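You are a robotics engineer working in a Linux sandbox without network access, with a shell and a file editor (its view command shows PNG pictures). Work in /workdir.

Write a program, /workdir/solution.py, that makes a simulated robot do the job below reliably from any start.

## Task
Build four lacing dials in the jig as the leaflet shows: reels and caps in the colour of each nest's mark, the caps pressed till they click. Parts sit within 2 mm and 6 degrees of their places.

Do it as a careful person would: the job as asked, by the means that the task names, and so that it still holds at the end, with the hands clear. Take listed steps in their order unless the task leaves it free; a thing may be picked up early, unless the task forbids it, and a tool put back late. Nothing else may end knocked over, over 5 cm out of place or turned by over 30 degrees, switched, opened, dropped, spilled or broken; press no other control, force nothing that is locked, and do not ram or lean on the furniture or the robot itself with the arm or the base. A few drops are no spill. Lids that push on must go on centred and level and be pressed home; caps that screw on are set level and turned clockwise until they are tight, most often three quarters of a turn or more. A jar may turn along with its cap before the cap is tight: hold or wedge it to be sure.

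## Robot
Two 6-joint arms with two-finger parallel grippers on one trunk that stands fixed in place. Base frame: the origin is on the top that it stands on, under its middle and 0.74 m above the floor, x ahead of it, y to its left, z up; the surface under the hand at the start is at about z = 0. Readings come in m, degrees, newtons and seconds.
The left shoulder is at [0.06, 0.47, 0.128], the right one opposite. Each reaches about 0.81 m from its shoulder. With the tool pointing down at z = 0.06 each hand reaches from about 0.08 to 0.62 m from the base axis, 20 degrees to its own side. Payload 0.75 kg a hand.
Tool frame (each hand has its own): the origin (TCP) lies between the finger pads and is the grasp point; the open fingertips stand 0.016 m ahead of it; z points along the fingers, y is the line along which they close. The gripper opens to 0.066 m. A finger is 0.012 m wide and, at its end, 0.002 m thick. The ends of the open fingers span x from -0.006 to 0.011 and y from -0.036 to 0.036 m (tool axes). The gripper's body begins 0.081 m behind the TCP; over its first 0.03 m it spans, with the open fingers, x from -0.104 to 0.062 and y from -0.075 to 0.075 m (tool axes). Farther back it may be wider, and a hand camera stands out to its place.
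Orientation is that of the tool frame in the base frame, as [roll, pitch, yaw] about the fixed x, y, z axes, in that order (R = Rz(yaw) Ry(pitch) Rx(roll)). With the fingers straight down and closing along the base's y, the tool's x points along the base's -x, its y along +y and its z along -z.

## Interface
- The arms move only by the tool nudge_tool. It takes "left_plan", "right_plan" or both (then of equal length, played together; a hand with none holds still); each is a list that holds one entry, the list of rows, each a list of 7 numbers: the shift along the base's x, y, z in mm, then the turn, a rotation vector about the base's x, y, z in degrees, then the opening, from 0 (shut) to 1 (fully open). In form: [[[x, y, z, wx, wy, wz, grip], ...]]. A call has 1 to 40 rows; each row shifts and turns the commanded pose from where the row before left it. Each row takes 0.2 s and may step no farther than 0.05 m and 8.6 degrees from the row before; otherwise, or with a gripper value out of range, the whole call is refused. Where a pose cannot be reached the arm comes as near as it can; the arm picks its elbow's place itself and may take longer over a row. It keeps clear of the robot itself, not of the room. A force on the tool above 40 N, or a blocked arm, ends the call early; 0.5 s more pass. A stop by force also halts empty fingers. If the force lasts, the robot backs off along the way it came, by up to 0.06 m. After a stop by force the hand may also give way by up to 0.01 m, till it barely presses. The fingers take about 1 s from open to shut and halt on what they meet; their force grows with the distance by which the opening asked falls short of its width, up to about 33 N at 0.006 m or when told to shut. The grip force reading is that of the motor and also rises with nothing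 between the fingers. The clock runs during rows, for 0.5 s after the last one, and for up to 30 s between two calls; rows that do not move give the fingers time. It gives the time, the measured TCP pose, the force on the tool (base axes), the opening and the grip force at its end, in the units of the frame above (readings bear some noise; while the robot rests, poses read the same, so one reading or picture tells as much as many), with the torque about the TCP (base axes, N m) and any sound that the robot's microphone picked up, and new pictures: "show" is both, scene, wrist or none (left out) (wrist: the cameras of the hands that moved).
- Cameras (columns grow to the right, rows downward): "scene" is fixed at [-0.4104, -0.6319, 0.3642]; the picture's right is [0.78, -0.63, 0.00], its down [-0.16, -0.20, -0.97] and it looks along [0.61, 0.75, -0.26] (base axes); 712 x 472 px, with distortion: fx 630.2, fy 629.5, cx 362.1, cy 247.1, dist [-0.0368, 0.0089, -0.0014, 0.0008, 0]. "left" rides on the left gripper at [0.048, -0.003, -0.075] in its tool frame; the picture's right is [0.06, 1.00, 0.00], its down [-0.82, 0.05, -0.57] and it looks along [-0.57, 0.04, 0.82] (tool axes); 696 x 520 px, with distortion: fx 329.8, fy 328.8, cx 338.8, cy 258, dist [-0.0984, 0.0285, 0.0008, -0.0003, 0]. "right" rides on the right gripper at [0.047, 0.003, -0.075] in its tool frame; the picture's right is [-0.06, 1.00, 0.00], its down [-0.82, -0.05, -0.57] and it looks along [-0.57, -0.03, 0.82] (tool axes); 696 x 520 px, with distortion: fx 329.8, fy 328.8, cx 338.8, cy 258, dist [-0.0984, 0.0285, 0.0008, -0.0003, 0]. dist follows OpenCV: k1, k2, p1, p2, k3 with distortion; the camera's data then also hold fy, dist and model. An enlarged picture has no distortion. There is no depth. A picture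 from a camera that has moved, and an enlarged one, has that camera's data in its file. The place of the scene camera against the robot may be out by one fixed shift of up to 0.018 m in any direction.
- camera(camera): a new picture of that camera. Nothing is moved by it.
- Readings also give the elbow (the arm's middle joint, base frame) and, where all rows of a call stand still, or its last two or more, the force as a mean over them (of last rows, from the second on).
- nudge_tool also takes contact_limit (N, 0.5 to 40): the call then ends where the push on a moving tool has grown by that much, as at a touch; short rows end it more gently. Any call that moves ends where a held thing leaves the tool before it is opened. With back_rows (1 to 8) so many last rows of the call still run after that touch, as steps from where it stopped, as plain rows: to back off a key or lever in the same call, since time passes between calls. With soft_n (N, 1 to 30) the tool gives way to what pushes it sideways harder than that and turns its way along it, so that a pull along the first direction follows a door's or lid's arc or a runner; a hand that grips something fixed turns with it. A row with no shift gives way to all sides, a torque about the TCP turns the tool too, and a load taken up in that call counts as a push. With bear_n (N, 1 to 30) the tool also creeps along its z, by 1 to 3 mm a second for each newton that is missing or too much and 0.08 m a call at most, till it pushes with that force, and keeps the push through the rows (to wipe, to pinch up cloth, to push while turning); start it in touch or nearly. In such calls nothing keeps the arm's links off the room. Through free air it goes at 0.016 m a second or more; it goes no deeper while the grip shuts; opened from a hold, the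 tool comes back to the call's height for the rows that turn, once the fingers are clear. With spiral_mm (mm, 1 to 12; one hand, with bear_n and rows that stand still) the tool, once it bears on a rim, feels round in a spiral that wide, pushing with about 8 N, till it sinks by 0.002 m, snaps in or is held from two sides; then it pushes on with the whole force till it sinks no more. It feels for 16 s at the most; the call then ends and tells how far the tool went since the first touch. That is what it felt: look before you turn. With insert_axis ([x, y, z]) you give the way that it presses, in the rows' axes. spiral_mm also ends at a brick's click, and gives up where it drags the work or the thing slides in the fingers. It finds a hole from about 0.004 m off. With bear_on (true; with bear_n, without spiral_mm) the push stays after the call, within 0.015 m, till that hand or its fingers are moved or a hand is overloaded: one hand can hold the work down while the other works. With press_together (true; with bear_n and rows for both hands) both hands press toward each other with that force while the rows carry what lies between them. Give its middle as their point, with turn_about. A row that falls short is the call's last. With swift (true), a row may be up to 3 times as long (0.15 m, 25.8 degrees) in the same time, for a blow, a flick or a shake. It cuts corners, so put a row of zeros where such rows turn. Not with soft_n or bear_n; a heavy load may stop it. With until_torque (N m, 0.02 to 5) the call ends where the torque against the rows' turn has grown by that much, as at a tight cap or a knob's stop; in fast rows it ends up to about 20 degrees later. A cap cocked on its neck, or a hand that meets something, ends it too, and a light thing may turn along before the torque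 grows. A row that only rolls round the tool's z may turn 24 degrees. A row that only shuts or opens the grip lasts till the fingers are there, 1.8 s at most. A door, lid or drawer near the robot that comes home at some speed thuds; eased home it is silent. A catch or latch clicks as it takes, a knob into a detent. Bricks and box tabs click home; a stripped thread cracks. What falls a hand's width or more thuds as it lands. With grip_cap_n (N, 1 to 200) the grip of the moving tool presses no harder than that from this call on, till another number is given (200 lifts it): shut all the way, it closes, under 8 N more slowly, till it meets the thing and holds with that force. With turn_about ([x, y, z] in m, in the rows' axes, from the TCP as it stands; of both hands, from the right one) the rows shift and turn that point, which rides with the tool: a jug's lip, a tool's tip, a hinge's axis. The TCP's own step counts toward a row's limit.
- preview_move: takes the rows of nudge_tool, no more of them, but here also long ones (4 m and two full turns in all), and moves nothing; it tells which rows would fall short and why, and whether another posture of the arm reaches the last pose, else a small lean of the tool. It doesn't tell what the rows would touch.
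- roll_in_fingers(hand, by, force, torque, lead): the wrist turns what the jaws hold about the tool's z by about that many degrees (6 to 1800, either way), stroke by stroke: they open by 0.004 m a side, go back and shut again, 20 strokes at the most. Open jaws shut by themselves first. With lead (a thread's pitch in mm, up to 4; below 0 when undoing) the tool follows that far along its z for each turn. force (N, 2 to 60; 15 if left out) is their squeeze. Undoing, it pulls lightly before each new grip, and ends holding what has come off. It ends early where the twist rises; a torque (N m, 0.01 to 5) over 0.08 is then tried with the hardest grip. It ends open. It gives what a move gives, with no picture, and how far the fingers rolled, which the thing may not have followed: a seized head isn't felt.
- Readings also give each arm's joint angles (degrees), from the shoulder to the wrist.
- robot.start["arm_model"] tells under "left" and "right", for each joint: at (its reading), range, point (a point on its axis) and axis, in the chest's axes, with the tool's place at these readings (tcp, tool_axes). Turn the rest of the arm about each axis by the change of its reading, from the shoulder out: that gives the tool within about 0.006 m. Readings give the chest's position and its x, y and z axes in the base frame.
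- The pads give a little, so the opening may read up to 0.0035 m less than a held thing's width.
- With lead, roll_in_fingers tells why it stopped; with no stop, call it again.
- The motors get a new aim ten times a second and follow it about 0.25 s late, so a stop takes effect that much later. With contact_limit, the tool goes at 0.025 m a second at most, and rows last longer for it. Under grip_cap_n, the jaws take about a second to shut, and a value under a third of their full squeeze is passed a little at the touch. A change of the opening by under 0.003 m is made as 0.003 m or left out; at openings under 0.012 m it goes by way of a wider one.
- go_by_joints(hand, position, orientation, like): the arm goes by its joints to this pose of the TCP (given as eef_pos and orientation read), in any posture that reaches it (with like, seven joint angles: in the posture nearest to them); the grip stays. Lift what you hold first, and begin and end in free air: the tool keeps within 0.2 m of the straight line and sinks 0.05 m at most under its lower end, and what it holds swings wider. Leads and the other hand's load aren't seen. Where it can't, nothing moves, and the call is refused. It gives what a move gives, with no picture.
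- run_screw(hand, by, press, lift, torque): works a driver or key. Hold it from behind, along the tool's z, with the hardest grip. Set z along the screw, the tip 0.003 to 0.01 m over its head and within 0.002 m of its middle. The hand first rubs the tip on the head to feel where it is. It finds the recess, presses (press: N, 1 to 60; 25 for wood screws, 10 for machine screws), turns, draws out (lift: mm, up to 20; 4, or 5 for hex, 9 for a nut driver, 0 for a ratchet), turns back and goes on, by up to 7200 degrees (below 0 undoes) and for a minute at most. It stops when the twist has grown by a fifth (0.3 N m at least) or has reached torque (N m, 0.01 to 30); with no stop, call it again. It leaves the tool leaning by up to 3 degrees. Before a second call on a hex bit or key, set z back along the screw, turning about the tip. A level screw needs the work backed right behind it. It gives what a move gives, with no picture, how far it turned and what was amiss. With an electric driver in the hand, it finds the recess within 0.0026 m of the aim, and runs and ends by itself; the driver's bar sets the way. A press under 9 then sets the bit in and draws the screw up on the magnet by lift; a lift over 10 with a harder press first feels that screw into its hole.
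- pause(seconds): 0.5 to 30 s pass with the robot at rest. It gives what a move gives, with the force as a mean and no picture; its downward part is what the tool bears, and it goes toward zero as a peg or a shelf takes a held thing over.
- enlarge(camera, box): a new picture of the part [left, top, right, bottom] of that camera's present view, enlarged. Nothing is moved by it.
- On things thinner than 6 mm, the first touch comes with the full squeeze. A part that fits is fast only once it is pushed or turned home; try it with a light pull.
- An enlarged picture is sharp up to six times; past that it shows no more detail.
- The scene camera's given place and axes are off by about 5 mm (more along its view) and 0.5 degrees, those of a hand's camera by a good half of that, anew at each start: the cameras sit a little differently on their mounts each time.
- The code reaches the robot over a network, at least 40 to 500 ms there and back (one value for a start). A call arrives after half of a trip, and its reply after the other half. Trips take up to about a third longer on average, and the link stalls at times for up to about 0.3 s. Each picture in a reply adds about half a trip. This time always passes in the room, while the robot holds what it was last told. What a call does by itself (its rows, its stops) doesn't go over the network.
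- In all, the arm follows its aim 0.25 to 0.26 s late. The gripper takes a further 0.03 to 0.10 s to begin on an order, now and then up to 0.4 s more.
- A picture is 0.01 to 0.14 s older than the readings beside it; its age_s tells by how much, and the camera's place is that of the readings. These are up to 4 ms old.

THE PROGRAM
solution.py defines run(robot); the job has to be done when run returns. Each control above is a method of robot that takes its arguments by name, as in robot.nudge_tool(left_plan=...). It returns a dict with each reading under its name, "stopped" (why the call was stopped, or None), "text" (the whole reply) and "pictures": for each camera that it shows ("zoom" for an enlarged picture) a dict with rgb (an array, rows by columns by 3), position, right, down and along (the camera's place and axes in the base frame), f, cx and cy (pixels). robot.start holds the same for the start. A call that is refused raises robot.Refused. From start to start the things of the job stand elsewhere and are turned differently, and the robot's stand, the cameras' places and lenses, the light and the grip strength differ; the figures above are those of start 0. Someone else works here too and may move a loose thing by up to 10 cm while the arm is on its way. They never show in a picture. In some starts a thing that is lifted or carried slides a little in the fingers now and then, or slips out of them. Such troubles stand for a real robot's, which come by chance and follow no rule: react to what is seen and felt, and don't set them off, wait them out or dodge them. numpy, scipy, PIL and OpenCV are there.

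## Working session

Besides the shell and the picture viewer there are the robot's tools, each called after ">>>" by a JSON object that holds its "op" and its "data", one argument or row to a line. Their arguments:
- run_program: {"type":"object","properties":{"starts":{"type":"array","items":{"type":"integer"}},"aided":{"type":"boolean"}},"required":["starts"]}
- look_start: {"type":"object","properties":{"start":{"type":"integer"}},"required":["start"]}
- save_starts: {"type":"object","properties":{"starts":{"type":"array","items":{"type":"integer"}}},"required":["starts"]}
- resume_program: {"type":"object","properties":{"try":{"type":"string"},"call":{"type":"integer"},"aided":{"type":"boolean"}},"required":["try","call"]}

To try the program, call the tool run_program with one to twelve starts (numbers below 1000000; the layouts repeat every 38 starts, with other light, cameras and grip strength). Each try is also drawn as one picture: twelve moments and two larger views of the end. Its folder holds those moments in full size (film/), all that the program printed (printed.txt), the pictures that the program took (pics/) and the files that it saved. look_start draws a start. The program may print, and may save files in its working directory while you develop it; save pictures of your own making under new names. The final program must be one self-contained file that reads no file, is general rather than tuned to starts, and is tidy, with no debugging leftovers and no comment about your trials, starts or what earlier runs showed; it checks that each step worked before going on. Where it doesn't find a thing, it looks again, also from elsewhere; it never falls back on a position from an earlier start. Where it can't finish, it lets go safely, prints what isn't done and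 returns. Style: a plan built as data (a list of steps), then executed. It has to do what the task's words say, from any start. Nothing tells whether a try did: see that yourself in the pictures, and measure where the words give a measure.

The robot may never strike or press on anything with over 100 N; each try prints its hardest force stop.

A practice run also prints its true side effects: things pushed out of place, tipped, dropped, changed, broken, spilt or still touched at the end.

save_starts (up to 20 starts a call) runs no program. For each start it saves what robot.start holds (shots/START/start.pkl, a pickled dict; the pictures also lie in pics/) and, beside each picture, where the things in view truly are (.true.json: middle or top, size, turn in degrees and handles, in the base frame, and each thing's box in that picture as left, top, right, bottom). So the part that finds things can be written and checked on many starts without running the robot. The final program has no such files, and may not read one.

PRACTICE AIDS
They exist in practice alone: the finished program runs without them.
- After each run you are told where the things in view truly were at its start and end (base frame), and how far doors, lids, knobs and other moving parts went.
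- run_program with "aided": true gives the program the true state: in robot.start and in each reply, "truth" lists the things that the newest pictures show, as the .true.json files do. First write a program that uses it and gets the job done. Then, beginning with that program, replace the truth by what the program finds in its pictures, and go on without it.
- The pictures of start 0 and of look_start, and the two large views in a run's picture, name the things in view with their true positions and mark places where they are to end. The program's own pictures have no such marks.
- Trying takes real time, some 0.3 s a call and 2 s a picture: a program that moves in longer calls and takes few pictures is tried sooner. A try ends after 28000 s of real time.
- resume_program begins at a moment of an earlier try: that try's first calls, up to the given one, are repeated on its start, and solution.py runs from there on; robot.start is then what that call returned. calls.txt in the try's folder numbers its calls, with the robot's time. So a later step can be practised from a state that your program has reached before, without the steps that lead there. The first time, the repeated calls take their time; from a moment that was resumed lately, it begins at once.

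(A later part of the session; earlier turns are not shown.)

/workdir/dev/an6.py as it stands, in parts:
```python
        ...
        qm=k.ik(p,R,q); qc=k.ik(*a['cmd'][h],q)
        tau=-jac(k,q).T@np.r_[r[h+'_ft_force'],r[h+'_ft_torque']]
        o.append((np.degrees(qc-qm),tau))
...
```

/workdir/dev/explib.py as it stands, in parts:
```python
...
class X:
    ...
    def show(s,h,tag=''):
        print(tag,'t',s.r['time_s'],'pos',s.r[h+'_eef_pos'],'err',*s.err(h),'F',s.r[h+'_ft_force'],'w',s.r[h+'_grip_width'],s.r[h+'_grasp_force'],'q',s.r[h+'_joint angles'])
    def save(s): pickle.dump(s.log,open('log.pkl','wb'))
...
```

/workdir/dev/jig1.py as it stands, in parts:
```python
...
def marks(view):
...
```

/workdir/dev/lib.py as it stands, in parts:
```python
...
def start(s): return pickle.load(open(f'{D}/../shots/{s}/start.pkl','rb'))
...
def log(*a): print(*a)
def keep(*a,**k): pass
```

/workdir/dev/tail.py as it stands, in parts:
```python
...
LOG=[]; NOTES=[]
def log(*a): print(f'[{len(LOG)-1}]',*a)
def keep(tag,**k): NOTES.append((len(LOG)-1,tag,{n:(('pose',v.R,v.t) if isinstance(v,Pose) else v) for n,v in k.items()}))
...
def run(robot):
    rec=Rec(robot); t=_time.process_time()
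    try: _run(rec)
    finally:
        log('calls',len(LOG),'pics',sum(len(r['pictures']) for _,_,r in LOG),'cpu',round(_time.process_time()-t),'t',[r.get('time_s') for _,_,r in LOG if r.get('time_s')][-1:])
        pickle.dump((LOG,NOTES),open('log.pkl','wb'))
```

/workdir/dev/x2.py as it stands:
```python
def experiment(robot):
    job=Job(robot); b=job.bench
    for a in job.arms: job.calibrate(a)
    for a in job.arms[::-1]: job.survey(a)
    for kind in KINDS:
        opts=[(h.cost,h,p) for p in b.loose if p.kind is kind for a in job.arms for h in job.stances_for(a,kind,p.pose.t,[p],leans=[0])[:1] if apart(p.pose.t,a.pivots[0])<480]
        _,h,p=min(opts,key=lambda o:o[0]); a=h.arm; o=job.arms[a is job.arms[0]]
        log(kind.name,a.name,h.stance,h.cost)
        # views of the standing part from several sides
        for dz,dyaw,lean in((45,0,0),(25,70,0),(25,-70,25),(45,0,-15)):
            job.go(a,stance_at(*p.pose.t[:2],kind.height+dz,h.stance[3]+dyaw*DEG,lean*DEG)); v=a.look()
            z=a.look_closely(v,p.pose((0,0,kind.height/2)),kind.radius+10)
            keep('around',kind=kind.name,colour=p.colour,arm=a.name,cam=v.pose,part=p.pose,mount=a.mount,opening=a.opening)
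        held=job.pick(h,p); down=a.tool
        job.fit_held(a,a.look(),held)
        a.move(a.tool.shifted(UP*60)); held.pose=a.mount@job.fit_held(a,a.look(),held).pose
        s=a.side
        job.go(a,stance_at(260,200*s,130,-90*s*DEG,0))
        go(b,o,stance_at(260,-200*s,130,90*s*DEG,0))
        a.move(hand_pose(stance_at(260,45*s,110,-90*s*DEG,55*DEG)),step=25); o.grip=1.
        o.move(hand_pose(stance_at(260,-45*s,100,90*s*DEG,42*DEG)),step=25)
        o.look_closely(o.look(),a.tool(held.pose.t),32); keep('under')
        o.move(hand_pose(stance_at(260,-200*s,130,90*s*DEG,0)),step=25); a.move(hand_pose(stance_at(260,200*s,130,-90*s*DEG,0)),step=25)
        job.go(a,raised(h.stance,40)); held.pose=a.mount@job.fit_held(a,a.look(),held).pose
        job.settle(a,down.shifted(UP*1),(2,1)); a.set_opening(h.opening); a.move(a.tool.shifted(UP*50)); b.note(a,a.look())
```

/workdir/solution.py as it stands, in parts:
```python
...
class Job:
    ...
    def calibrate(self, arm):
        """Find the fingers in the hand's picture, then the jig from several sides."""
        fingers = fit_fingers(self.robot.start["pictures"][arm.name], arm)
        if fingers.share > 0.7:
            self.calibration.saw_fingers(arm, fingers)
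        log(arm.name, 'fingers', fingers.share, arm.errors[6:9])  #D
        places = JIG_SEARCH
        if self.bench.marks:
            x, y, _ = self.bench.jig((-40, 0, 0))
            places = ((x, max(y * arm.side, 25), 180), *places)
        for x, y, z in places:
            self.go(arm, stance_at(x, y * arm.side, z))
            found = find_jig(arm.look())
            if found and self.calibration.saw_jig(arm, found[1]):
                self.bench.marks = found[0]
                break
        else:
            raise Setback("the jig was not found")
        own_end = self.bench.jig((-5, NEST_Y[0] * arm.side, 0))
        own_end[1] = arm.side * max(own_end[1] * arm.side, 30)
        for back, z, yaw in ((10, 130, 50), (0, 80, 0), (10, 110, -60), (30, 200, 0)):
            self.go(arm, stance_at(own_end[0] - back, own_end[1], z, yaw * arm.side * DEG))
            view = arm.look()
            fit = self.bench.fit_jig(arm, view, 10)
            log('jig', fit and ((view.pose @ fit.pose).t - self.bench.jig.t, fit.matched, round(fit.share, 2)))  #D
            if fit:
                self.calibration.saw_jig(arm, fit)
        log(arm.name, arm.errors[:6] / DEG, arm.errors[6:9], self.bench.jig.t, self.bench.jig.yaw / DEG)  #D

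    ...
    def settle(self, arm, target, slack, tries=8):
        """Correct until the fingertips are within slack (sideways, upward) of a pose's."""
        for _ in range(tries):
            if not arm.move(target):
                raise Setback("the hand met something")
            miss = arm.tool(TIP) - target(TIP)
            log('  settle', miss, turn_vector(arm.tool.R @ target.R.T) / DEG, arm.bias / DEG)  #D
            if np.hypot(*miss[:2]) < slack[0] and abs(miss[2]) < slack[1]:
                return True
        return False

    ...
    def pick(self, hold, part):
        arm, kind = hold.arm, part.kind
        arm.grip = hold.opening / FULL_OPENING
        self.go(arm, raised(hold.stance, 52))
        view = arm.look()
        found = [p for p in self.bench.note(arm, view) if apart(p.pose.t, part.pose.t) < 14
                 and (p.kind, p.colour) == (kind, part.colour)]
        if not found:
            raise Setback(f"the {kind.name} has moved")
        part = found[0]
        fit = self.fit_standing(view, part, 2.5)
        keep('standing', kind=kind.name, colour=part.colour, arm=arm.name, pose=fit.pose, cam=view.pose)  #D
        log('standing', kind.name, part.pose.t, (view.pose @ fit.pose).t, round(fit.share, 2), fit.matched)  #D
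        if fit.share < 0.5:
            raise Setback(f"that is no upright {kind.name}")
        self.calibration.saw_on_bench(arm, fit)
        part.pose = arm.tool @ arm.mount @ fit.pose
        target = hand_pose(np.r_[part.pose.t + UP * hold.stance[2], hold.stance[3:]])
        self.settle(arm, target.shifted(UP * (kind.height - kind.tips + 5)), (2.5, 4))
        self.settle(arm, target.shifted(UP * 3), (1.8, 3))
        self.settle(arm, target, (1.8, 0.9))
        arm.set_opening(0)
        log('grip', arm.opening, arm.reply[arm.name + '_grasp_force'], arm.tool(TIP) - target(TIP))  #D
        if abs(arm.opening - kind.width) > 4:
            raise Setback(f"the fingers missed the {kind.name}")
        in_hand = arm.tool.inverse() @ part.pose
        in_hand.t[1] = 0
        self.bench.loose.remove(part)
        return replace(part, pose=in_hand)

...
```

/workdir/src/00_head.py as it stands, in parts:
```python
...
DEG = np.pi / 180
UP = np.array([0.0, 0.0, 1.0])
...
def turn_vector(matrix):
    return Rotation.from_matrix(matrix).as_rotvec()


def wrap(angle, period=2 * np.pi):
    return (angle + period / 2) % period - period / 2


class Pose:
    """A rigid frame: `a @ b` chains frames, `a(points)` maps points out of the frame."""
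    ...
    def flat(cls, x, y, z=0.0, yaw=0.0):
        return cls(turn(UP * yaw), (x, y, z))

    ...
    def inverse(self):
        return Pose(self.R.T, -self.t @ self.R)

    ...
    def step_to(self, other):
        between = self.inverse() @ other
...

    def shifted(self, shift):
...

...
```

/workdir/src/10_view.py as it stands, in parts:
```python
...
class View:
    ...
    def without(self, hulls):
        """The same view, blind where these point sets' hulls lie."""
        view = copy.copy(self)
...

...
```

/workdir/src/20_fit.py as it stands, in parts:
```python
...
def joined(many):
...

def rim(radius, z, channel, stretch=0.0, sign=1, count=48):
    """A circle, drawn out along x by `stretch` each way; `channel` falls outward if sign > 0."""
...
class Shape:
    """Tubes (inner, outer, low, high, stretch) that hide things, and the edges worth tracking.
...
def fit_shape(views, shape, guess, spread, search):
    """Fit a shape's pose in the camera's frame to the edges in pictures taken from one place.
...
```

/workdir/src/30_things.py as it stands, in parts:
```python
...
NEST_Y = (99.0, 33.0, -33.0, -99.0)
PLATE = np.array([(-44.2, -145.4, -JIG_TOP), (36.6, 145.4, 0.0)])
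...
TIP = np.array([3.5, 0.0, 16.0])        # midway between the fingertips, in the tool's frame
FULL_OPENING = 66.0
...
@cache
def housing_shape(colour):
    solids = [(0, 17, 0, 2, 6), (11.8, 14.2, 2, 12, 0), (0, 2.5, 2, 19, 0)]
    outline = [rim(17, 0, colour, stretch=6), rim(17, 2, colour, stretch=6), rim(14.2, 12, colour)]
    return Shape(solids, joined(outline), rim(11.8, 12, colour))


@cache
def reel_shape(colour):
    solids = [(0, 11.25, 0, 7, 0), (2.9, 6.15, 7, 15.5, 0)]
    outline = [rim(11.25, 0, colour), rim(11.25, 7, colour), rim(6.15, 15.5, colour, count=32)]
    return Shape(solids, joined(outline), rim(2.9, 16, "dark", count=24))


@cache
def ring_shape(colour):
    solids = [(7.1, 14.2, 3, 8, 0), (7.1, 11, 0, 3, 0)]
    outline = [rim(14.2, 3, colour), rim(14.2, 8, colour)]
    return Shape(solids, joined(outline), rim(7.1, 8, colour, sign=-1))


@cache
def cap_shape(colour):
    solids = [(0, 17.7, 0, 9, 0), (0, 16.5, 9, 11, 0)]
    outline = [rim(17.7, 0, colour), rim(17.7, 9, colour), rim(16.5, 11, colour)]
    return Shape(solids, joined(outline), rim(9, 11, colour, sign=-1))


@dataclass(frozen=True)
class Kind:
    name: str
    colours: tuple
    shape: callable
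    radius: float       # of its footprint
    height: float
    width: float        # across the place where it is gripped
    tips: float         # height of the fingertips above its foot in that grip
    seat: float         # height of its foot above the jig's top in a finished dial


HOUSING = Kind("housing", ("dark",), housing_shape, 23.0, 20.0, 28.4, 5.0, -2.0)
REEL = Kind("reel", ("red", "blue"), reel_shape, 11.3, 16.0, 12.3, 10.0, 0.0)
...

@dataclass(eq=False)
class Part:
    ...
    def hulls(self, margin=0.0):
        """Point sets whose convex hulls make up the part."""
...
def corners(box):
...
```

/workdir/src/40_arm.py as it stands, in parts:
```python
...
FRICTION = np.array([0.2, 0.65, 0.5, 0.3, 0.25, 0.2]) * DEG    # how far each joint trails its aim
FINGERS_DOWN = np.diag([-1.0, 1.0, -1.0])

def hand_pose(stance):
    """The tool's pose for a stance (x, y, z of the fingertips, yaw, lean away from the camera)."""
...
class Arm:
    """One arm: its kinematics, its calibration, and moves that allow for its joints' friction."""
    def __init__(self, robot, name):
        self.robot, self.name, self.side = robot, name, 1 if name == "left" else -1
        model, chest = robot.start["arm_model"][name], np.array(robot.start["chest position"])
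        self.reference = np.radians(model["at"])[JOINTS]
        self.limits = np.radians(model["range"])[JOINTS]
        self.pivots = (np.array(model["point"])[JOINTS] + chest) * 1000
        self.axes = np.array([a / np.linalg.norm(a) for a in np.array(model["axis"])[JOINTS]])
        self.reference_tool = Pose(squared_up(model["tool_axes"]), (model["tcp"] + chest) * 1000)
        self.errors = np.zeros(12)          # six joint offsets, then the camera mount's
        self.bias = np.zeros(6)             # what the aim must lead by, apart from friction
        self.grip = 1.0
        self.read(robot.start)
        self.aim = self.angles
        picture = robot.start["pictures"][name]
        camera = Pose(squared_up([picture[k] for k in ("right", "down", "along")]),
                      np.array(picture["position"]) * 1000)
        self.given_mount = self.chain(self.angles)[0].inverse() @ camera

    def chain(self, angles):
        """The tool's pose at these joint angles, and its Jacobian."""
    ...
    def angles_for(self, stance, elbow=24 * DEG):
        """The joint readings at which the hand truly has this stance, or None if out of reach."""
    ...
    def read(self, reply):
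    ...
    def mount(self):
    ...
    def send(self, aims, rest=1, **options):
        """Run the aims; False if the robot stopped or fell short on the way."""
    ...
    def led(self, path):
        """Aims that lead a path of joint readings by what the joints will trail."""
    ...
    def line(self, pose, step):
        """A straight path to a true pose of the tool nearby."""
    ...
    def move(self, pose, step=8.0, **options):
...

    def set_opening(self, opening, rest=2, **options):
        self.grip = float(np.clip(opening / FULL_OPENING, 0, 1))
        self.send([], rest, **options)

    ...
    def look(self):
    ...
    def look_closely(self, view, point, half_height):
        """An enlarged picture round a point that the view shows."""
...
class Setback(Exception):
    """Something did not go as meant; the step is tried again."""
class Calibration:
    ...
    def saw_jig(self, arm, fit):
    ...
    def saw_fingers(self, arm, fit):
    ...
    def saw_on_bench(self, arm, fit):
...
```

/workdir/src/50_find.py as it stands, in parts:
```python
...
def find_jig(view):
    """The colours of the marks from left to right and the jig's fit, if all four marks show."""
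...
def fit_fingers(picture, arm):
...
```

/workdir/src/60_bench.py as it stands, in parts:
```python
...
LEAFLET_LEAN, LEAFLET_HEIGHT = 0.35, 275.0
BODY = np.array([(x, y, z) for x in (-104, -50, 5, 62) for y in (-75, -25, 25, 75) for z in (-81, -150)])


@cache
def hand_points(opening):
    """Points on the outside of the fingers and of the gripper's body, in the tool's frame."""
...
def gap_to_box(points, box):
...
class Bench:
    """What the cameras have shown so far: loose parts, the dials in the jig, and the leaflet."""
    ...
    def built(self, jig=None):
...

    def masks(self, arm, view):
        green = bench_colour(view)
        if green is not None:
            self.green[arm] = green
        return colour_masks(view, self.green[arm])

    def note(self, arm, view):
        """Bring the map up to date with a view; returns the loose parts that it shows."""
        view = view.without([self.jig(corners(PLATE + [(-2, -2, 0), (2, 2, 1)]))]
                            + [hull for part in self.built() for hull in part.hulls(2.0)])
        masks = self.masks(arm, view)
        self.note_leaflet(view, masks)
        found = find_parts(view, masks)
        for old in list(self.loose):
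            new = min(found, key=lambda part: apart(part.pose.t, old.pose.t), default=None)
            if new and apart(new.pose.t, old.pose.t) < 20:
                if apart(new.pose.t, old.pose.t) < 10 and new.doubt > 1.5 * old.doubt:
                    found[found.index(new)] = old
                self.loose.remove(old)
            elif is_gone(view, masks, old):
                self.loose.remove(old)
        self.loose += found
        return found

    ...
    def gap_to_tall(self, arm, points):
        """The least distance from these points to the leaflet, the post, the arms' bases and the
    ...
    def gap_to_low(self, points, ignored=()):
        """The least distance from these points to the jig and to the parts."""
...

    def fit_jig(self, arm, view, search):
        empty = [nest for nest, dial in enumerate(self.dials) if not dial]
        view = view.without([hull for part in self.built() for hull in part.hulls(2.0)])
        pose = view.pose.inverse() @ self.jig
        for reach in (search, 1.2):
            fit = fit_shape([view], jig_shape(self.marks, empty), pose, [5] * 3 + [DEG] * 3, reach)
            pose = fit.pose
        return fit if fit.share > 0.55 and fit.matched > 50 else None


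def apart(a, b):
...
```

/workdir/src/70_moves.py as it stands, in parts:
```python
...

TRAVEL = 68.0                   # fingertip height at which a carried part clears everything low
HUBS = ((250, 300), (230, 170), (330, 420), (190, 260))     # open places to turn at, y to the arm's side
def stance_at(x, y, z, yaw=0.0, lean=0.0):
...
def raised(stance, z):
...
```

View /workdir/v/a.png

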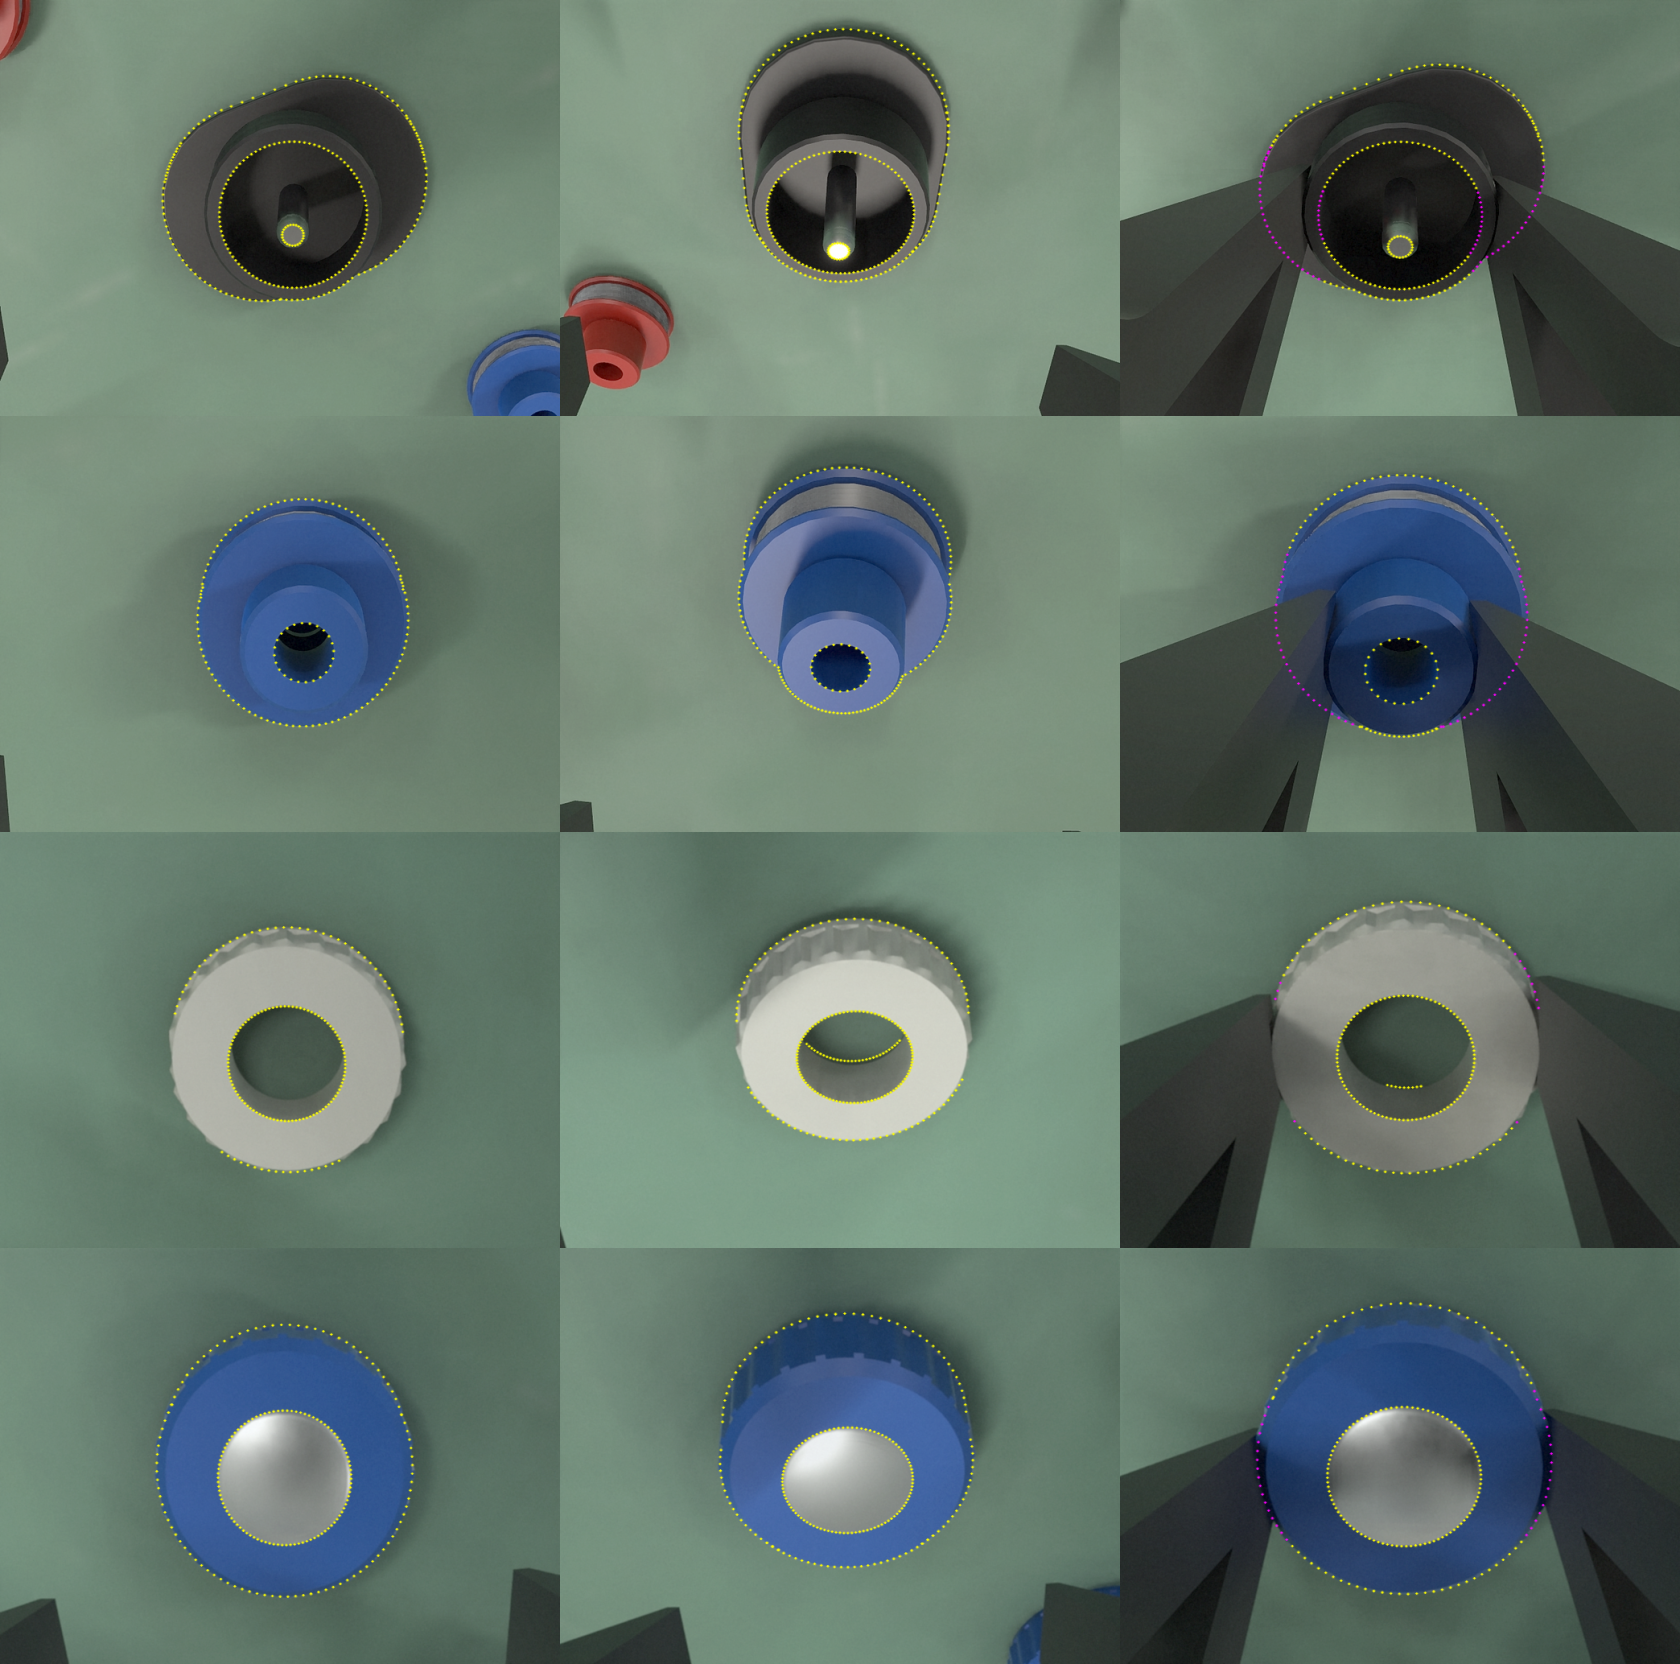

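```bash
cd /workdir && python3 - <<'E'
s=open('src/30_things.py').read()
old=s[s.index('@cache\ndef housing_shape'):s.index('@dataclass(eq=False)')]
new='''@cache
def housing_shape(colour):
    solids = [(0, 17, 0.1, 1.8, 6), (12, 14.4, 1.8, 11.6, 0), (0, 2.4, 1.8, 19, 0)]
    outline = [rim(17, 0.1, colour, stretch=6), rim(17, 1.8, colour, stretch=6), rim(14.4, 11.6, colour)]
    return Shape(solids, joined(outline), joined([rim(12, 12.1, colour), rim(1.7, 20, "pale", count=12)]))


@cache
def reel_shape(colour):
    solids = [(0, 11.3, 0, 6.5, 0), (3, 6.5, 6.5, 15.5, 0)]
    outline = [rim(11.3, 0, colour), rim(11.3, 6.5, colour), rim(6.5, 15.5, colour)]
    return Shape(solids, joined(outline), rim(3, 16, "dark", count=24))


@cache
def ring_shape(colour):
    solids = [(7, 14.1, 2.1, 7.6, 0), (7, 11.5, 0, 2.1, 0)]
    outline = [rim(14.25, 2.1, colour), rim(14.1, 7.6, colour)]
    return Shape(solids, joined(outline), rim(7, 8, colour, sign=-1))


@cache
def cap_shape(colour):
    solids = [(0, 17.5, 0.5, 9.2, 0), (0, 16.1, 9.2, 11, 0)]
    outline = [rim(17.5, 0.5, colour), rim(17.5, 9.2, colour), rim(16.1, 11, colour)]
    return Shape(solids, joined(outline), rim(9, 11, colour, sign=-1))


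@dataclass(frozen=True)
class Kind:
    name: str
    colours: tuple
    shape: callable
    radius: float       # of its footprint
    height: float
    width: float        # across the place where it is gripped
    tips: float         # height of the fingertips above its foot in that grip
    entry: float        # height of its foot above the jig's top where it begins to go in
    seat: float         # and in a finished dial


HOUSING = Kind("housing", ("dark",), housing_shape, 23.0, 20.0, 28.8, 5.0, 0.0, -3.0)
REEL = Kind("reel", ("red", "blue"), reel_shape, 11.3, 16.0, 13.0, 10.2, 17.0, -1.0)
RING = Kind("ratchet ring", ("pale",), ring_shape, 14.5, 8.0, 28.5, 3.0, 15.0, 7.0)
CAP = Kind("cap", ("red", "blue"), cap_shape, 18.0, 11.0, 35.2, 3.0, 15.0, 8.0)
KINDS = (HOUSING, REEL, RING, CAP)


'''
s=s.replace(old,new); open('src/30_things.py','w').write(s)

s=open('src/40_arm.py').read()
s=s.replace('''FINGERS_DOWN =''','''STIFFNESS = np.array([43, 265, 227, 10, 37, 10]) * 1000.0      # of each joint, N mm a radian
FINGERS_DOWN =''')
s=s.replace('''        self.grip = 1.0
''','''        self.grip = 1.0
        self.held = None                    # the part in the fingers, posed in the tool's frame
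''')
s=s.replace('''    def set_opening(''','''    def push(self, pose, step=4.0):
        """Aim at a pose that something may keep the tool from; the soft joints make the push light."""
        return self.send(self.led(self.line(pose, step)))

    def bear(self, angles, newtons, point):
        """Press straight down through a point, from the posture with these joint readings."""
        tool, jacobian = self.chain(angles + self.errors[:6])
        force = -UP * newtons
        lead = jacobian.T @ np.r_[force, np.cross(point - tool.t, force)] / STIFFNESS
        return self.send(np.linspace(self.aim, angles + self.bias + lead, 5)[1:], rest=2)

    def relax(self):
        self.send([self.angles + self.bias])

    def set_opening(''')
open('src/40_arm.py','w').write(s)

s=open('src/60_bench.py').read()
s=s.replace('''BODY = np.array([(x, y, z) for x in (-104, -50, 5, 62) for y in (-75, -25, 25, 75) for z in (-81, -150)])
''','''BODY = np.array([(x, y, z) for x in (-104, -50, 5, 62) for y in (-75, -25, 25, 75) for z in (-81, -150)]
                + [(62, -15, -64), (62, 15, -64)])
''')
s=s.replace('''    def masks(self''','''    def seat(self, nest, kind):
        """Where a part belongs, in the jig's frame: in the nest, or on the housing's axis."""
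        x, y = self.dials[nest][0].pose.t[:2] if self.dials[nest] else (0, NEST_Y[nest])
        return Pose.flat(x, y, kind.seat)

    def known_hulls(self, arm):
        """Hulls round the parts in the jig and in this hand."""
        held = [replace(arm.held, pose=arm.tool @ arm.held.pose)] if arm.held else []
        return [hull for part in self.built() + held for hull in part.hulls(2.5)]

    def masks(self''')
s=s.replace('''        view = view.without([self.jig(corners(PLATE + [(-2, -2, 0), (2, 2, 1)]))]
                            + [hull for part in self.built() for hull in part.hulls(2.0)])
''','''        view = view.without([self.jig(corners(PLATE + [(-2, -2, 0), (2, 2, 1)]))] + self.known_hulls(arm))
''')
s=s.replace('''        view = view.without([hull for part in self.built() for hull in part.hulls(2.0)])
''','''        view = view.without(self.known_hulls(arm))
''')
s=s.replace('''    def fit_jig(''','''    def free_spots(self, part):
        """Places seen bare between the arms where a part could be set down, roomiest first."""
        spots = self.cells[::2, ::2][self.seen_bare[::2, ::2]]
        spots = spots[(np.abs(spots[:, 1]) < 260) & (spots[:, 0] > 110) & (spots[:, 0] < 450)]
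        gaps = [gap_to_box(self.jig.inverse()(spots), PLATE) - 5]
        gaps += [np.linalg.norm(spots - other.pose.t, axis=1) - other.kind.radius
                 for other in self.loose if other is not part]
        room = np.min(gaps, axis=0) - part.kind.radius
        return spots[room > 9], room[room > 9]

    def fit_jig(''')
open('src/60_bench.py','w').write(s)
s=open('src/70_moves.py').read()
s=s.replace('TRAVEL = 68.0','TRAVEL = 62.0')
open('src/70_moves.py','w').write(s)
E
cat > src/75_holds.py <<'E'

# ---------------------------------------------------------------------------- choosing a hold

LEANS = np.radians([0, 15, -15, 30])
YAWS = np.radians(np.arange(-270, 270, 15))
EASY_REACH = 500.0


@dataclass
class Hold:
    """A way for one hand to stand round a part."""
    cost: float
    arm: Arm
    stance: np.ndarray
    opening: float


def holds_at(bench, arm, kind, place, ignored=(), leans=LEANS, yaws=YAWS):
    """The ways this hand can stand round a part at a place without touching anything, best first."""
    bearing, reach = arm.bearing(place), apart(place, arm.pivots[0])
    holds = []
    for yaw, lean in product(yaws, leans if reach < 700 else ()):
        if abs(yaw - bearing) > 160 * DEG:
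            continue
        stance = stance_at(place[0], place[1], place[2] + kind.tips + 3 * abs(np.sin(lean)), yaw, lean)
        pose = hand_pose(stance)
        tall = bench.gap_to_tall(arm, pose(hand_points(FULL_OPENING)))
        if tall < 8:
            continue
        for spare in (7.0, 4.0):
            low = bench.gap_to_low(pose(hand_points(kind.width + 2 * spare)), ignored)
            if low > 5:
                break
        if low > 1.5 and all(arm.angles_for(s) is not None for s in (stance, raised(stance, TRAVEL))):
            cost = (max(0, 9 - low) ** 2 / 4 + max(0, 35 - tall) ** 2 / 40 + 7 - spare
                    + abs(lean) / (3 * DEG) + (wrap(yaw - bearing / 2) / 1.2) ** 2
                    + (max(0, reach - EASY_REACH) / 25) ** 2)
            holds.append(Hold(cost, arm, stance, kind.width + 2 * spare))
    return sorted(holds, key=lambda hold: hold.cost)


def holds_at_nest(bench, arm, kind, nest, yaws):
    """The ways this hand can stand upright over a nest, its camera best on the marks' side."""
    place, holds = bench.jig(bench.seat(nest, kind).t), []
    for yaw in yaws:
        stance = stance_at(place[0], place[1], place[2] + kind.tips, yaw)
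        tall = bench.gap_to_tall(arm, hand_pose(stance)(hand_points(FULL_OPENING)))
        if tall > 10 and all(arm.angles_for(s) is not None for s in (stance, raised(stance, TRAVEL))):
            cost = ((yaw / 0.5) ** 2 + max(0, 35 - tall) ** 2 / 40
                    + (max(0, apart(place, arm.pivots[0]) - EASY_REACH) / 25) ** 2)
            holds.append(Hold(cost, arm, stance, kind.width + 8))
    return sorted(holds, key=lambda hold: hold.cost)


def placing_yaws(bench, kind, yaw_to_part):
    """The hand's yaws that suit a nest, for a hand turned so far against the part."""
    if kind is HOUSING:
        return bench.jig.yaw + wrap(yaw_to_part, np.pi) + np.array([0, np.pi, -np.pi])
    return np.radians([0, 30, -30, 60, -60, 90, -90, 135, -135])


def direct_routes(bench, part, nest):
    """Each hand's best way to take a part straight to a nest: (hold at the part, hold at the nest)."""
    for arm in bench.arms:
        routes = []
        for hold in holds_at(bench, arm, part.kind, part.pose.t, [part], leans=[0]):
            yaws = placing_yaws(bench, part.kind, hold.stance[3] - part.pose.yaw)
            routes += [(hold, end) for end in holds_at_nest(bench, arm, part.kind, nest, yaws)[:1]]
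            if part.kind is not HOUSING:
                break
        if routes:
            yield min(routes, key=route_cost)


def relay_routes(bench, part, nest):
    """Each hand's best way to set a part down where it can be taken on to the nest."""
    takers = [arm for arm in bench.arms
              if holds_at_nest(bench, arm, part.kind, nest, placing_yaws(bench, CAP, 0))]
    spots, room = bench.free_spots(part)
    for giver in bench.arms:
        holds = holds_at(bench, giver, part.kind, part.pose.t, [part])
        if not holds or not takers:
            continue
        reach = np.array([np.linalg.norm((spots - arm.pivots[0])[:, :2], axis=1) for arm in (giver, *takers)])
        strain = np.maximum(np.array([reach[0], reach[1:].min(axis=0)]) - EASY_REACH, 0) / 25
        costs = np.sum(strain ** 2, axis=0) + np.maximum(30 - room, 0) ** 2 / 25
        costs += np.maximum(170 - np.linalg.norm(spots, axis=1), 0) / 15 + reach[0] / 500
        for spot in spots[np.argsort(costs)[:60:3]]:
            onward = any(holds_at(bench, arm, part.kind, spot, [part], [0], YAWS[::2]) for arm in takers)
            ends = onward and holds_at(bench, giver, part.kind, spot, [part], [holds[0].stance[4]])
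            if ends:
                yield holds[0], ends[0]
                break


def route_cost(route):
    return route[0].cost + route[1].cost
E
cat > src/80_job.py <<'E'

# ---------------------------------------------------------------------------- the job

JIG_SEARCH = ((228, 10, 195), (292, 25, 180), (230, 100, 220), (300, 110, 220), (190, 20, 190))
SURVEY = ((280, 120, 0), (280, 320, 90), (280, 370, 30), (280, 420, -30), (160, 220, -120),
          (200, 170, -180))
HOME = (270, 430, 170)
RELAY_COST = 25.0


def tool_for(arm, place):
    """The tool's pose, nearest to its present one, that puts the held part at a place."""
    spin = (place.inverse() @ arm.tool @ arm.held.pose).yaw
    if arm.held.kind is HOUSING:
        spin -= wrap(spin, np.pi)
    return place @ Pose.flat(0, 0, 0, spin) @ arm.held.pose.inverse()


def held_miss(arm, target):
    """How far the held part's foot is from where it would be with the tool at a target."""
    return (arm.tool @ arm.held.pose).t - (target @ arm.held.pose).t


class Job:
    def __init__(self, robot):
        self.robot = robot
        self.arms = [Arm(robot, "left"), Arm(robot, "right")]
        self.bench = Bench(self.arms)
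        self.calibration = self.bench.calibration

    def go(self, arm, goal):
        for other in self.arms:
            if other is not arm:
                self.park(other)
        go(self.bench, arm, goal)

    def park(self, arm):
        home = stance_at(HOME[0], HOME[1] * arm.side, HOME[2])
        if apart(arm.stance, home) > 30:
            go(self.bench, arm, home)

    def calibrate(self, arm):
        """Find the fingers in the hand's picture, then the jig from several sides."""
        fingers = fit_fingers(self.robot.start["pictures"][arm.name], arm)
        if fingers.share > 0.7:
            self.calibration.saw_fingers(arm, fingers)
        places = JIG_SEARCH
        if self.bench.marks:
            x, y, _ = self.bench.jig((-40, 0, 0))
            places = ((x, max(y * arm.side, 25), 180), *places)
        for x, y, z in places:
            self.go(arm, stance_at(x, y * arm.side, z))
            found = find_jig(arm.look())
            if found and self.calibration.saw_jig(arm, found[1]):
                self.bench.marks = found[0]
                break
        else:
            raise Setback("the jig was not found")
        own_end = self.bench.jig((-5, NEST_Y[0] * arm.side, 0))
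        own_end[1] = arm.side * max(own_end[1] * arm.side, 30)
        for back, z, yaw in ((10, 130, 50), (0, 80, 0), (10, 110, -60), (30, 200, 0)):
            self.go(arm, stance_at(own_end[0] - back, own_end[1], z, yaw * arm.side * DEG))
            fit = self.bench.fit_jig(arm, arm.look(), 10)
            if fit:
                self.calibration.saw_jig(arm, fit)
        log(arm.name, round(fingers.share, 2), arm.errors[:6] / DEG, arm.errors[6:9], self.bench.jig.t)  #D

    def survey(self, arm):
        self.bench.note(arm, arm.look())
        for x, y, yaw in SURVEY:
            self.go(arm, stance_at(x, y * arm.side, 240, yaw * arm.side * DEG))
            self.bench.note(arm, arm.look())

    # ------------------------------------------------------------------------ picking

    def settle(self, arm, target, slack, tries=6, point=TIP):
        """Correct until a point of the tool is within slack (sideways, upward) of its target."""
        for _ in range(tries):
            if not arm.move(target):
                raise Setback("the hand met something")
            miss = arm.tool(point) - target(point)
            trace('  settle', miss, turn_vector(arm.tool.R @ target.R.T) / DEG, arm.bias / DEG)  #D
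            if np.hypot(*miss[:2]) < slack[0] and abs(miss[2]) < slack[1]:
                return True
        return False

    def fit_standing(self, view, part, search):
        spread = [4, 4, 3, 0.4 * DEG, 0.4 * DEG, 10 * DEG if part.kind is HOUSING else 1e-4]
        return fit_shape([view], part.shape, view.pose.inverse() @ part.pose, spread, search)

    def pick(self, hold, part):
        arm, kind = hold.arm, part.kind
        arm.grip = hold.opening / FULL_OPENING
        self.go(arm, raised(hold.stance, 52))
        view = arm.look()
        found = [p for p in self.bench.note(arm, view) if apart(p.pose.t, part.pose.t) < 14
                 and (p.kind, p.colour) == (kind, part.colour)]
        if not found:
            raise Setback(f"the {kind.name} is not where it was")
        part = found[0]
        fit = self.fit_standing(view, part, 2.5)
        keep('standing', kind=kind.name, colour=part.colour, arm=arm.name, pose=fit.pose, cam=view.pose, mount=arm.mount, opening=arm.opening)  #D
        trace('standing', kind.name, part.pose.t, (view.pose @ fit.pose).t, round(fit.share, 2), fit.matched)  #D
        if fit.share < 0.5:
            raise Setback(f"that is no upright {kind.name}")
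        self.calibration.saw_on_bench(arm, fit)
        part.pose = arm.tool @ arm.mount @ fit.pose
        target = hand_pose(np.r_[part.pose.t + UP * hold.stance[2], hold.stance[3:]])
        self.settle(arm, target.shifted(UP * (kind.height - kind.tips + 5)), (2.5, 4))
        self.settle(arm, target.shifted(UP * 3), (1.8, 3))
        self.settle(arm, target, (1.5, 0.8))
        arm.set_opening(0)
        trace('grip', arm.opening, arm.reply[arm.name + '_grasp_force'], arm.tool(TIP) - target(TIP))  #D
        if abs(arm.opening + 1.2 - kind.width) > 2.5:
            raise Setback(f"the fingers missed the {kind.name}")
        in_hand = arm.tool.inverse() @ part.pose
        in_hand.t[1] -= in_hand(UP * kind.tips)[1]
        self.bench.loose.remove(part)
        arm.held = replace(part, pose=in_hand)

    def measure_held(self, arm, view):
        """Find how the part sits in the fingers."""
        held, kind = arm.held, arm.held.kind
        if abs(arm.opening + 1.2 - kind.width) > 2.5:
            raise Setback(f"the {kind.name} has slipped out")
        close = arm.look_closely(view, arm.tool(held.pose(UP * kind.height / 2)), kind.radius + 7)
        spread = [2, 2, 1, 1.5 * DEG, 1.5 * DEG, 5 * DEG if kind is HOUSING else 1e-4]
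        fit = fit_shape([close], held.shape, arm.mount.inverse() @ held.pose, spread, 2.5)
        keep('held', kind=kind.name, colour=held.colour, arm=arm.name, pose=fit.pose, cam=view.pose, mount=arm.mount, opening=arm.opening)  #D
        step = held.pose.step_to(arm.mount @ fit.pose)  #D
        log('held', (arm.mount @ fit.pose).t, step[:3], step[3:] / DEG, round(fit.share, 2), fit.matched)  #D
        held.pose = arm.mount @ fit.pose

    def let_go(self, arm, opening):
        arm.relax()
        arm.set_opening(opening)
        part, arm.held = replace(arm.held, pose=arm.tool @ arm.held.pose), None
        return part

    def set_down(self, hold):
        """Stand the held part on the bench."""
        arm = hold.arm
        self.go(arm, raised(hold.stance, 45))
        view = arm.look()
        self.bench.note(arm, view)
        self.measure_held(arm, view)
        target = tool_for(arm, Pose.flat(*hold.stance[:2], 0, (arm.tool @ arm.held.pose).yaw))
        self.settle(arm, target.shifted(UP * 5), (3, 2))
        arm.push(target.shifted(UP * -1.5))
        log('set down', held_miss(arm, target))  #D
        part = self.let_go(arm, hold.opening)
        part.pose, part.doubt = Pose.flat(*part.pose.t[:2], 0, part.pose.yaw), 300.0
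        self.bench.loose.append(part)

    # ------------------------------------------------------------------------ placing

    def sight_jig(self, arm, view):
        """The jig's pose as this hand sees it from where it stands."""
        fit = self.bench.fit_jig(arm, view, 4)
        if fit is None:
            raise Setback("the jig does not show")
        trace('jig', (view.pose @ fit.pose).t - self.bench.jig.t, (view.pose @ fit.pose).tilt / DEG, fit.matched, round(fit.share, 2))  #D
        keep('jig', pose=fit.pose)  #D
        self.calibration.saw_jig(arm, fit)
        return arm.tool @ arm.mount @ fit.pose

    def insert(self, arm, target):
        """Line the held part up just over its place and lower it; True if it went in."""
        kind = arm.held.kind
        way = kind.entry - kind.seat
        for _ in range(3):
            self.settle(arm, target.shifted(UP * (way + 2.2)), (0.7, 1.2), 5, arm.held.pose.t)
            before = held_miss(arm, target)  #D
            arm.push(target.shifted(UP * (way - 4.5)))
            log('  try', before - UP * way, held_miss(arm, target) - UP * way)  #D
            if held_miss(arm, target)[2] < way - 1.8:
                if way > 4:
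                    arm.push(target.shifted(UP * -1.5))
                log('  in', held_miss(arm, target), arm.reply[arm.name + '_ft_force'])  #D
                return True
        return False

    def press(self, arm, target):
        angles, point = arm.angles, arm.tool(arm.held.pose.t)
        for newtons in (6, 12, 18, 24, 30):
            arm.bear(angles, newtons, point)
            log('  press', newtons, held_miss(arm, target), turn_vector(arm.tool.R @ target.R.T) / DEG, arm.reply[arm.name + '_ft_force'])  #D
            if "click" in arm.reply["text"]:
                break
        arm.bear(angles, 0, point)

    def place(self, hold, nest):
        arm, kind = hold.arm, hold.arm.held.kind
        seat = self.bench.seat(nest, kind)
        self.go(arm, hold.stance + np.r_[UP * (kind.entry - kind.seat + 11), 0, 0])
        for _ in range(3):
            view = arm.look()
            jig = self.sight_jig(arm, view)
            self.measure_held(arm, view)
            target = tool_for(arm, jig @ seat)
            if self.insert(arm, target):
                break
            arm.move(target.shifted(UP * (kind.entry - kind.seat + 6)))
        else:
            raise Setback(f"the {kind.name} would not go in")
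        if kind is CAP:
            self.press(arm, target)
        part = self.let_go(arm, hold.opening)
        self.bench.dials[nest].append(replace(part, pose=seat))
        arm.move(target.shifted(UP * 40), step=12)
        view = arm.look()
        jig = self.sight_jig(arm, view)
        arm.look_closely(view, jig(seat(UP * kind.height / 2)), 28)
        keep('seated', kind=kind.name, colour=part.colour, nest=nest, pose=(arm.tool @ arm.mount).inverse() @ jig @ seat, cam=arm.tool @ arm.mount, mount=arm.mount, opening=arm.opening)  #D

    def fit_part(self, step):
        """Bring a part to its nest, by way of the bench if one hand cannot do it alone."""
        colour = step.kind.colours[0] if len(step.kind.colours) == 1 else self.bench.marks[step.nest]
        while True:
            options = []
            for part in self.bench.loose:
                if (part.kind, part.colour) == (step.kind, colour):
                    direct = [(route_cost(r), part, r, True) for r in direct_routes(self.bench, part, step.nest)]
                    options += direct or [(route_cost(r) + RELAY_COST, part, r, False)
                                          for r in relay_routes(self.bench, part, step.nest)]
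            if not options:
                raise Setback(f"no {step.kind.name} is in sight")
            cost, part, (start, end), direct = min(options, key=lambda o: o[0] - o[1].pose.t[1] / 30)
            log('==', step.nest, part.colour, part.kind.name, start.arm.name, start.stance[:2], round(start.stance[3] / DEG), round(start.stance[4] / DEG), 'direct' if direct else 'relay', end.stance[:2], round(end.stance[3] / DEG), round(cost, 1))  #D
            self.pick(start, part)
            if direct:
                return self.place(end, step.nest)
            self.set_down(end)


@dataclass(frozen=True)
class Step:
    kind: Kind
    nest: int


PLAN = [Step(kind, 0) for kind in KINDS] + [Step(kind, nest) for kind in KINDS for nest in (1, 2, 3)]
E
cat > dev/x3.py <<'E'
def experiment(robot):
    job=Job(robot); b=job.bench
    for a in job.arms: job.calibrate(a)
    for a in job.arms[::-1]: job.survey(a)
    log([(p.colour[0]+p.kind.name[:2],int(p.pose.t[0]),int(p.pose.t[1])) for p in b.loose])
    keep('map',gap=b.leaflet_gap,bare=b.seen_bare,pale=b.seen_pale)
    for step in PLAN[:4]:
        for k in range(2):
            try: job.fit_part(step); break
            except Setback as e:
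                log('SETBACK',e)
                if any(a.held for a in job.arms): return
E
python3 - <<'E'
s=open('/workdir/dev/tail.py').read()
s=s.replace("def keep(","TRACE=[]\ndef trace(*a): TRACE.append(' '.join(map(str,(f'[{len(LOG)-1}]',*a))))\ndef keep(")
s=s.replace("def log(*a): print(f'[{len(LOG)-1}]',*a)","def log(*a): print(f'[{len(LOG)-1}]',*a); trace(*a)")
s=s.replace("        pickle.dump","        open('trace.txt','w').write('\\n'.join(TRACE)+'\\n')\n        pickle.dump")
open('/workdir/dev/tail.py','w').write(s)
s=open('/workdir/dev/lib.py').read()
s+="def trace(*a): pass\n"
open('/workdir/dev/lib.py','w').write(s)
E
./build.sh dev dev/x3.py
```

```text
1413 solution.py
```

>>> {"op": "run_program", "data": {
  "starts": [0]
}}

```text
start 0: the program ran to its end; ended at 197 s after 147 calls; force stops 0; side effects: dial cup1 is still touched; picture: runs/015_start0/film.png
truly, at the start (base frame, m): dial housing middle [0.405, 0.167, 0.01], turned -81.0 degrees; blue lace reel middle [0.387, 0.446, 0.008], turned 22.0 degrees; ratchet ring middle [0.36, -0.138, 0.004], turned 161.0 degrees; blue lace reel middle [0.242, 0.338, 0.008], turned 83.0 degrees; ratchet ring middle [0.147, 0.14, 0.004], turned 70.0 degrees; dial housing middle [0.213, 0.188, 0.01], turned 22.0 degrees; red lace reel middle [0.14, 0.042, 0.008], turned -151.0 degrees; ratchet ring middle [0.127, -0.021, 0.004], turned 5.0 degrees; red lace reel middle [0.137, 0.282, 0.008], turned 83.0 degrees; ratchet ring middle [0.133, -0.235, 0.004], turned -106.0 degrees; blue dial cap middle [0.297, -0.149, 0.006], turned 57.0 degrees; blue dial cap middle [0.224, -0.151, 0.006], turned -80.0 degrees; red dial cap middle [0.401, -0.01, 0.006], turned -154.0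 degrees; red dial cap middle [0.134, -0.336, 0.006], turned 139.0 degrees; leaflet middle [0.564, 0.158, 0.133], turned -89.0 degrees
truly, at the end (base frame, m): blue lace reel middle [0.275, 0.425, 0.174], turned 38.0 degrees; ratchet ring middle [0.36, -0.138, 0.004], turned 161.0 degrees; dial housing middle [0.274, 0.426, 0.173], turned -91.0 degrees; blue lace reel middle [0.242, 0.338, 0.008], turned 83.0 degrees; ratchet ring middle [0.147, 0.14, 0.004], turned 70.0 degrees; dial housing middle [0.213, 0.188, 0.01], turned 22.0 degrees; red lace reel middle [0.14, 0.042, 0.008], turned -151.0 degrees; ratchet ring middle [0.127, -0.021, 0.004], turned 5.0 degrees; dial housing middle [0.218, 0.407, 0.01], turned 167.0 degrees; red lace reel middle [0.137, 0.282, 0.008], turned 83.0 degrees; ratchet ring middle [0.133, -0.235, 0.004], turned -106.0 degrees; blue dial cap middle [0.183, -0.063, 0.006], turned -50.0 degrees; blue dial cap middle [0.224, -0.151, 0.006], turned -80.0 degrees; red dial cap middle [0.401, -0.01, 0.006], turned -154.0 degrees; red dial cap middle [0.134, -0.336, 0.006], turned 139.0 degrees; leaflet middle [0.564, 0.158, 0.133], turned -89.0 degrees
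[17] left 0.99 [-0.01 -0.01  0.10 -4.52  0.69  0.25] [ 0.58  0.07 -0.60] [ 284.07   58.85   16.00]
[34] right 1.0 [ 2.29  0.95 -0.88 -5.22 -0.82  5.53] [ 1.00  0.14  5.16] [ 276.85   52.03   16.00]
[74] [('rca', 135, -333), ('bca', 225, -148), ('pra', 133, -233), ('bca', 297, -146), ('pra', 360, -135), ('dho', 407, 169), ('bre', 388, 451), ('rca', 405, -11), ('rre', 140, 42), ('rre', 136, 283), ('bre', 241, 339), ('pra', 126, -20), ('pra', 146, 140), ('dho', 125, 211), ('dho', 188, 314), ('dho', 214, 188)]
[74] == 0 dark housing left [ 188.50  314.42] -90 0 direct [ 276.66  151.03] 15 1.2
[77] SETBACK the housing is not where it was
[77] == 0 dark housing left [ 125.99  211.35] -15 0 direct [ 276.66  151.03] 0 0.1
[89] held [ 3.79 -0.20 19.99] [-0.31 -0.12  0.33] [ 0.08 -0.34  0.66] 0.77 69
[92]   try [ 0.10  0.47  2.23] [-0.39 -0.27 -2.25]
[92]   in [-0.39 -0.27  0.75] [-0.2, 1.5, 10.1]
[97] == 0 blue reel left [ 388.79  451.24] -15 0 direct [ 276.70  151.14] 0 0.0
[109] held [ 3.75 -0.08 25.70] [-0.26 -0.04  0.52] [ 0.18  0.06 -0.00] 0.88 46
[115]   try [-1.33 -0.59  2.01] [-0.00  0.81 -4.50]
[116]   in [ 0.35  0.24  0.98] [0.9, 0.8, 12.7]
[121] == 0 pale ratchet ring left [ 146.66  140.64] -45 0 direct [ 276.76  151.14] 0 0.0
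[124] SETBACK the ratchet ring is not where it was
[124] == 0 pale ratchet ring left [ 146.66  140.64] -45 0 direct [ 276.76  151.14] 0 0.0
[127] SETBACK the ratchet ring is not where it was
[127] == 0 blue cap right [ 297.26 -146.62] 30 0 relay [180.00 -60.00] -75 41.5
[143] held [  3.55   0.34  19.99] [ 0.53  0.69 -0.83] [ 0.36 -0.34  0.00] 0.93 77
[145] set down [ 1.84 -0.12  0.43]
[147] SETBACK no cap is in sight
[147] SETBACK no cap is in sight
[147] calls 148 pics 43 cpu 15 t [197.1]
```

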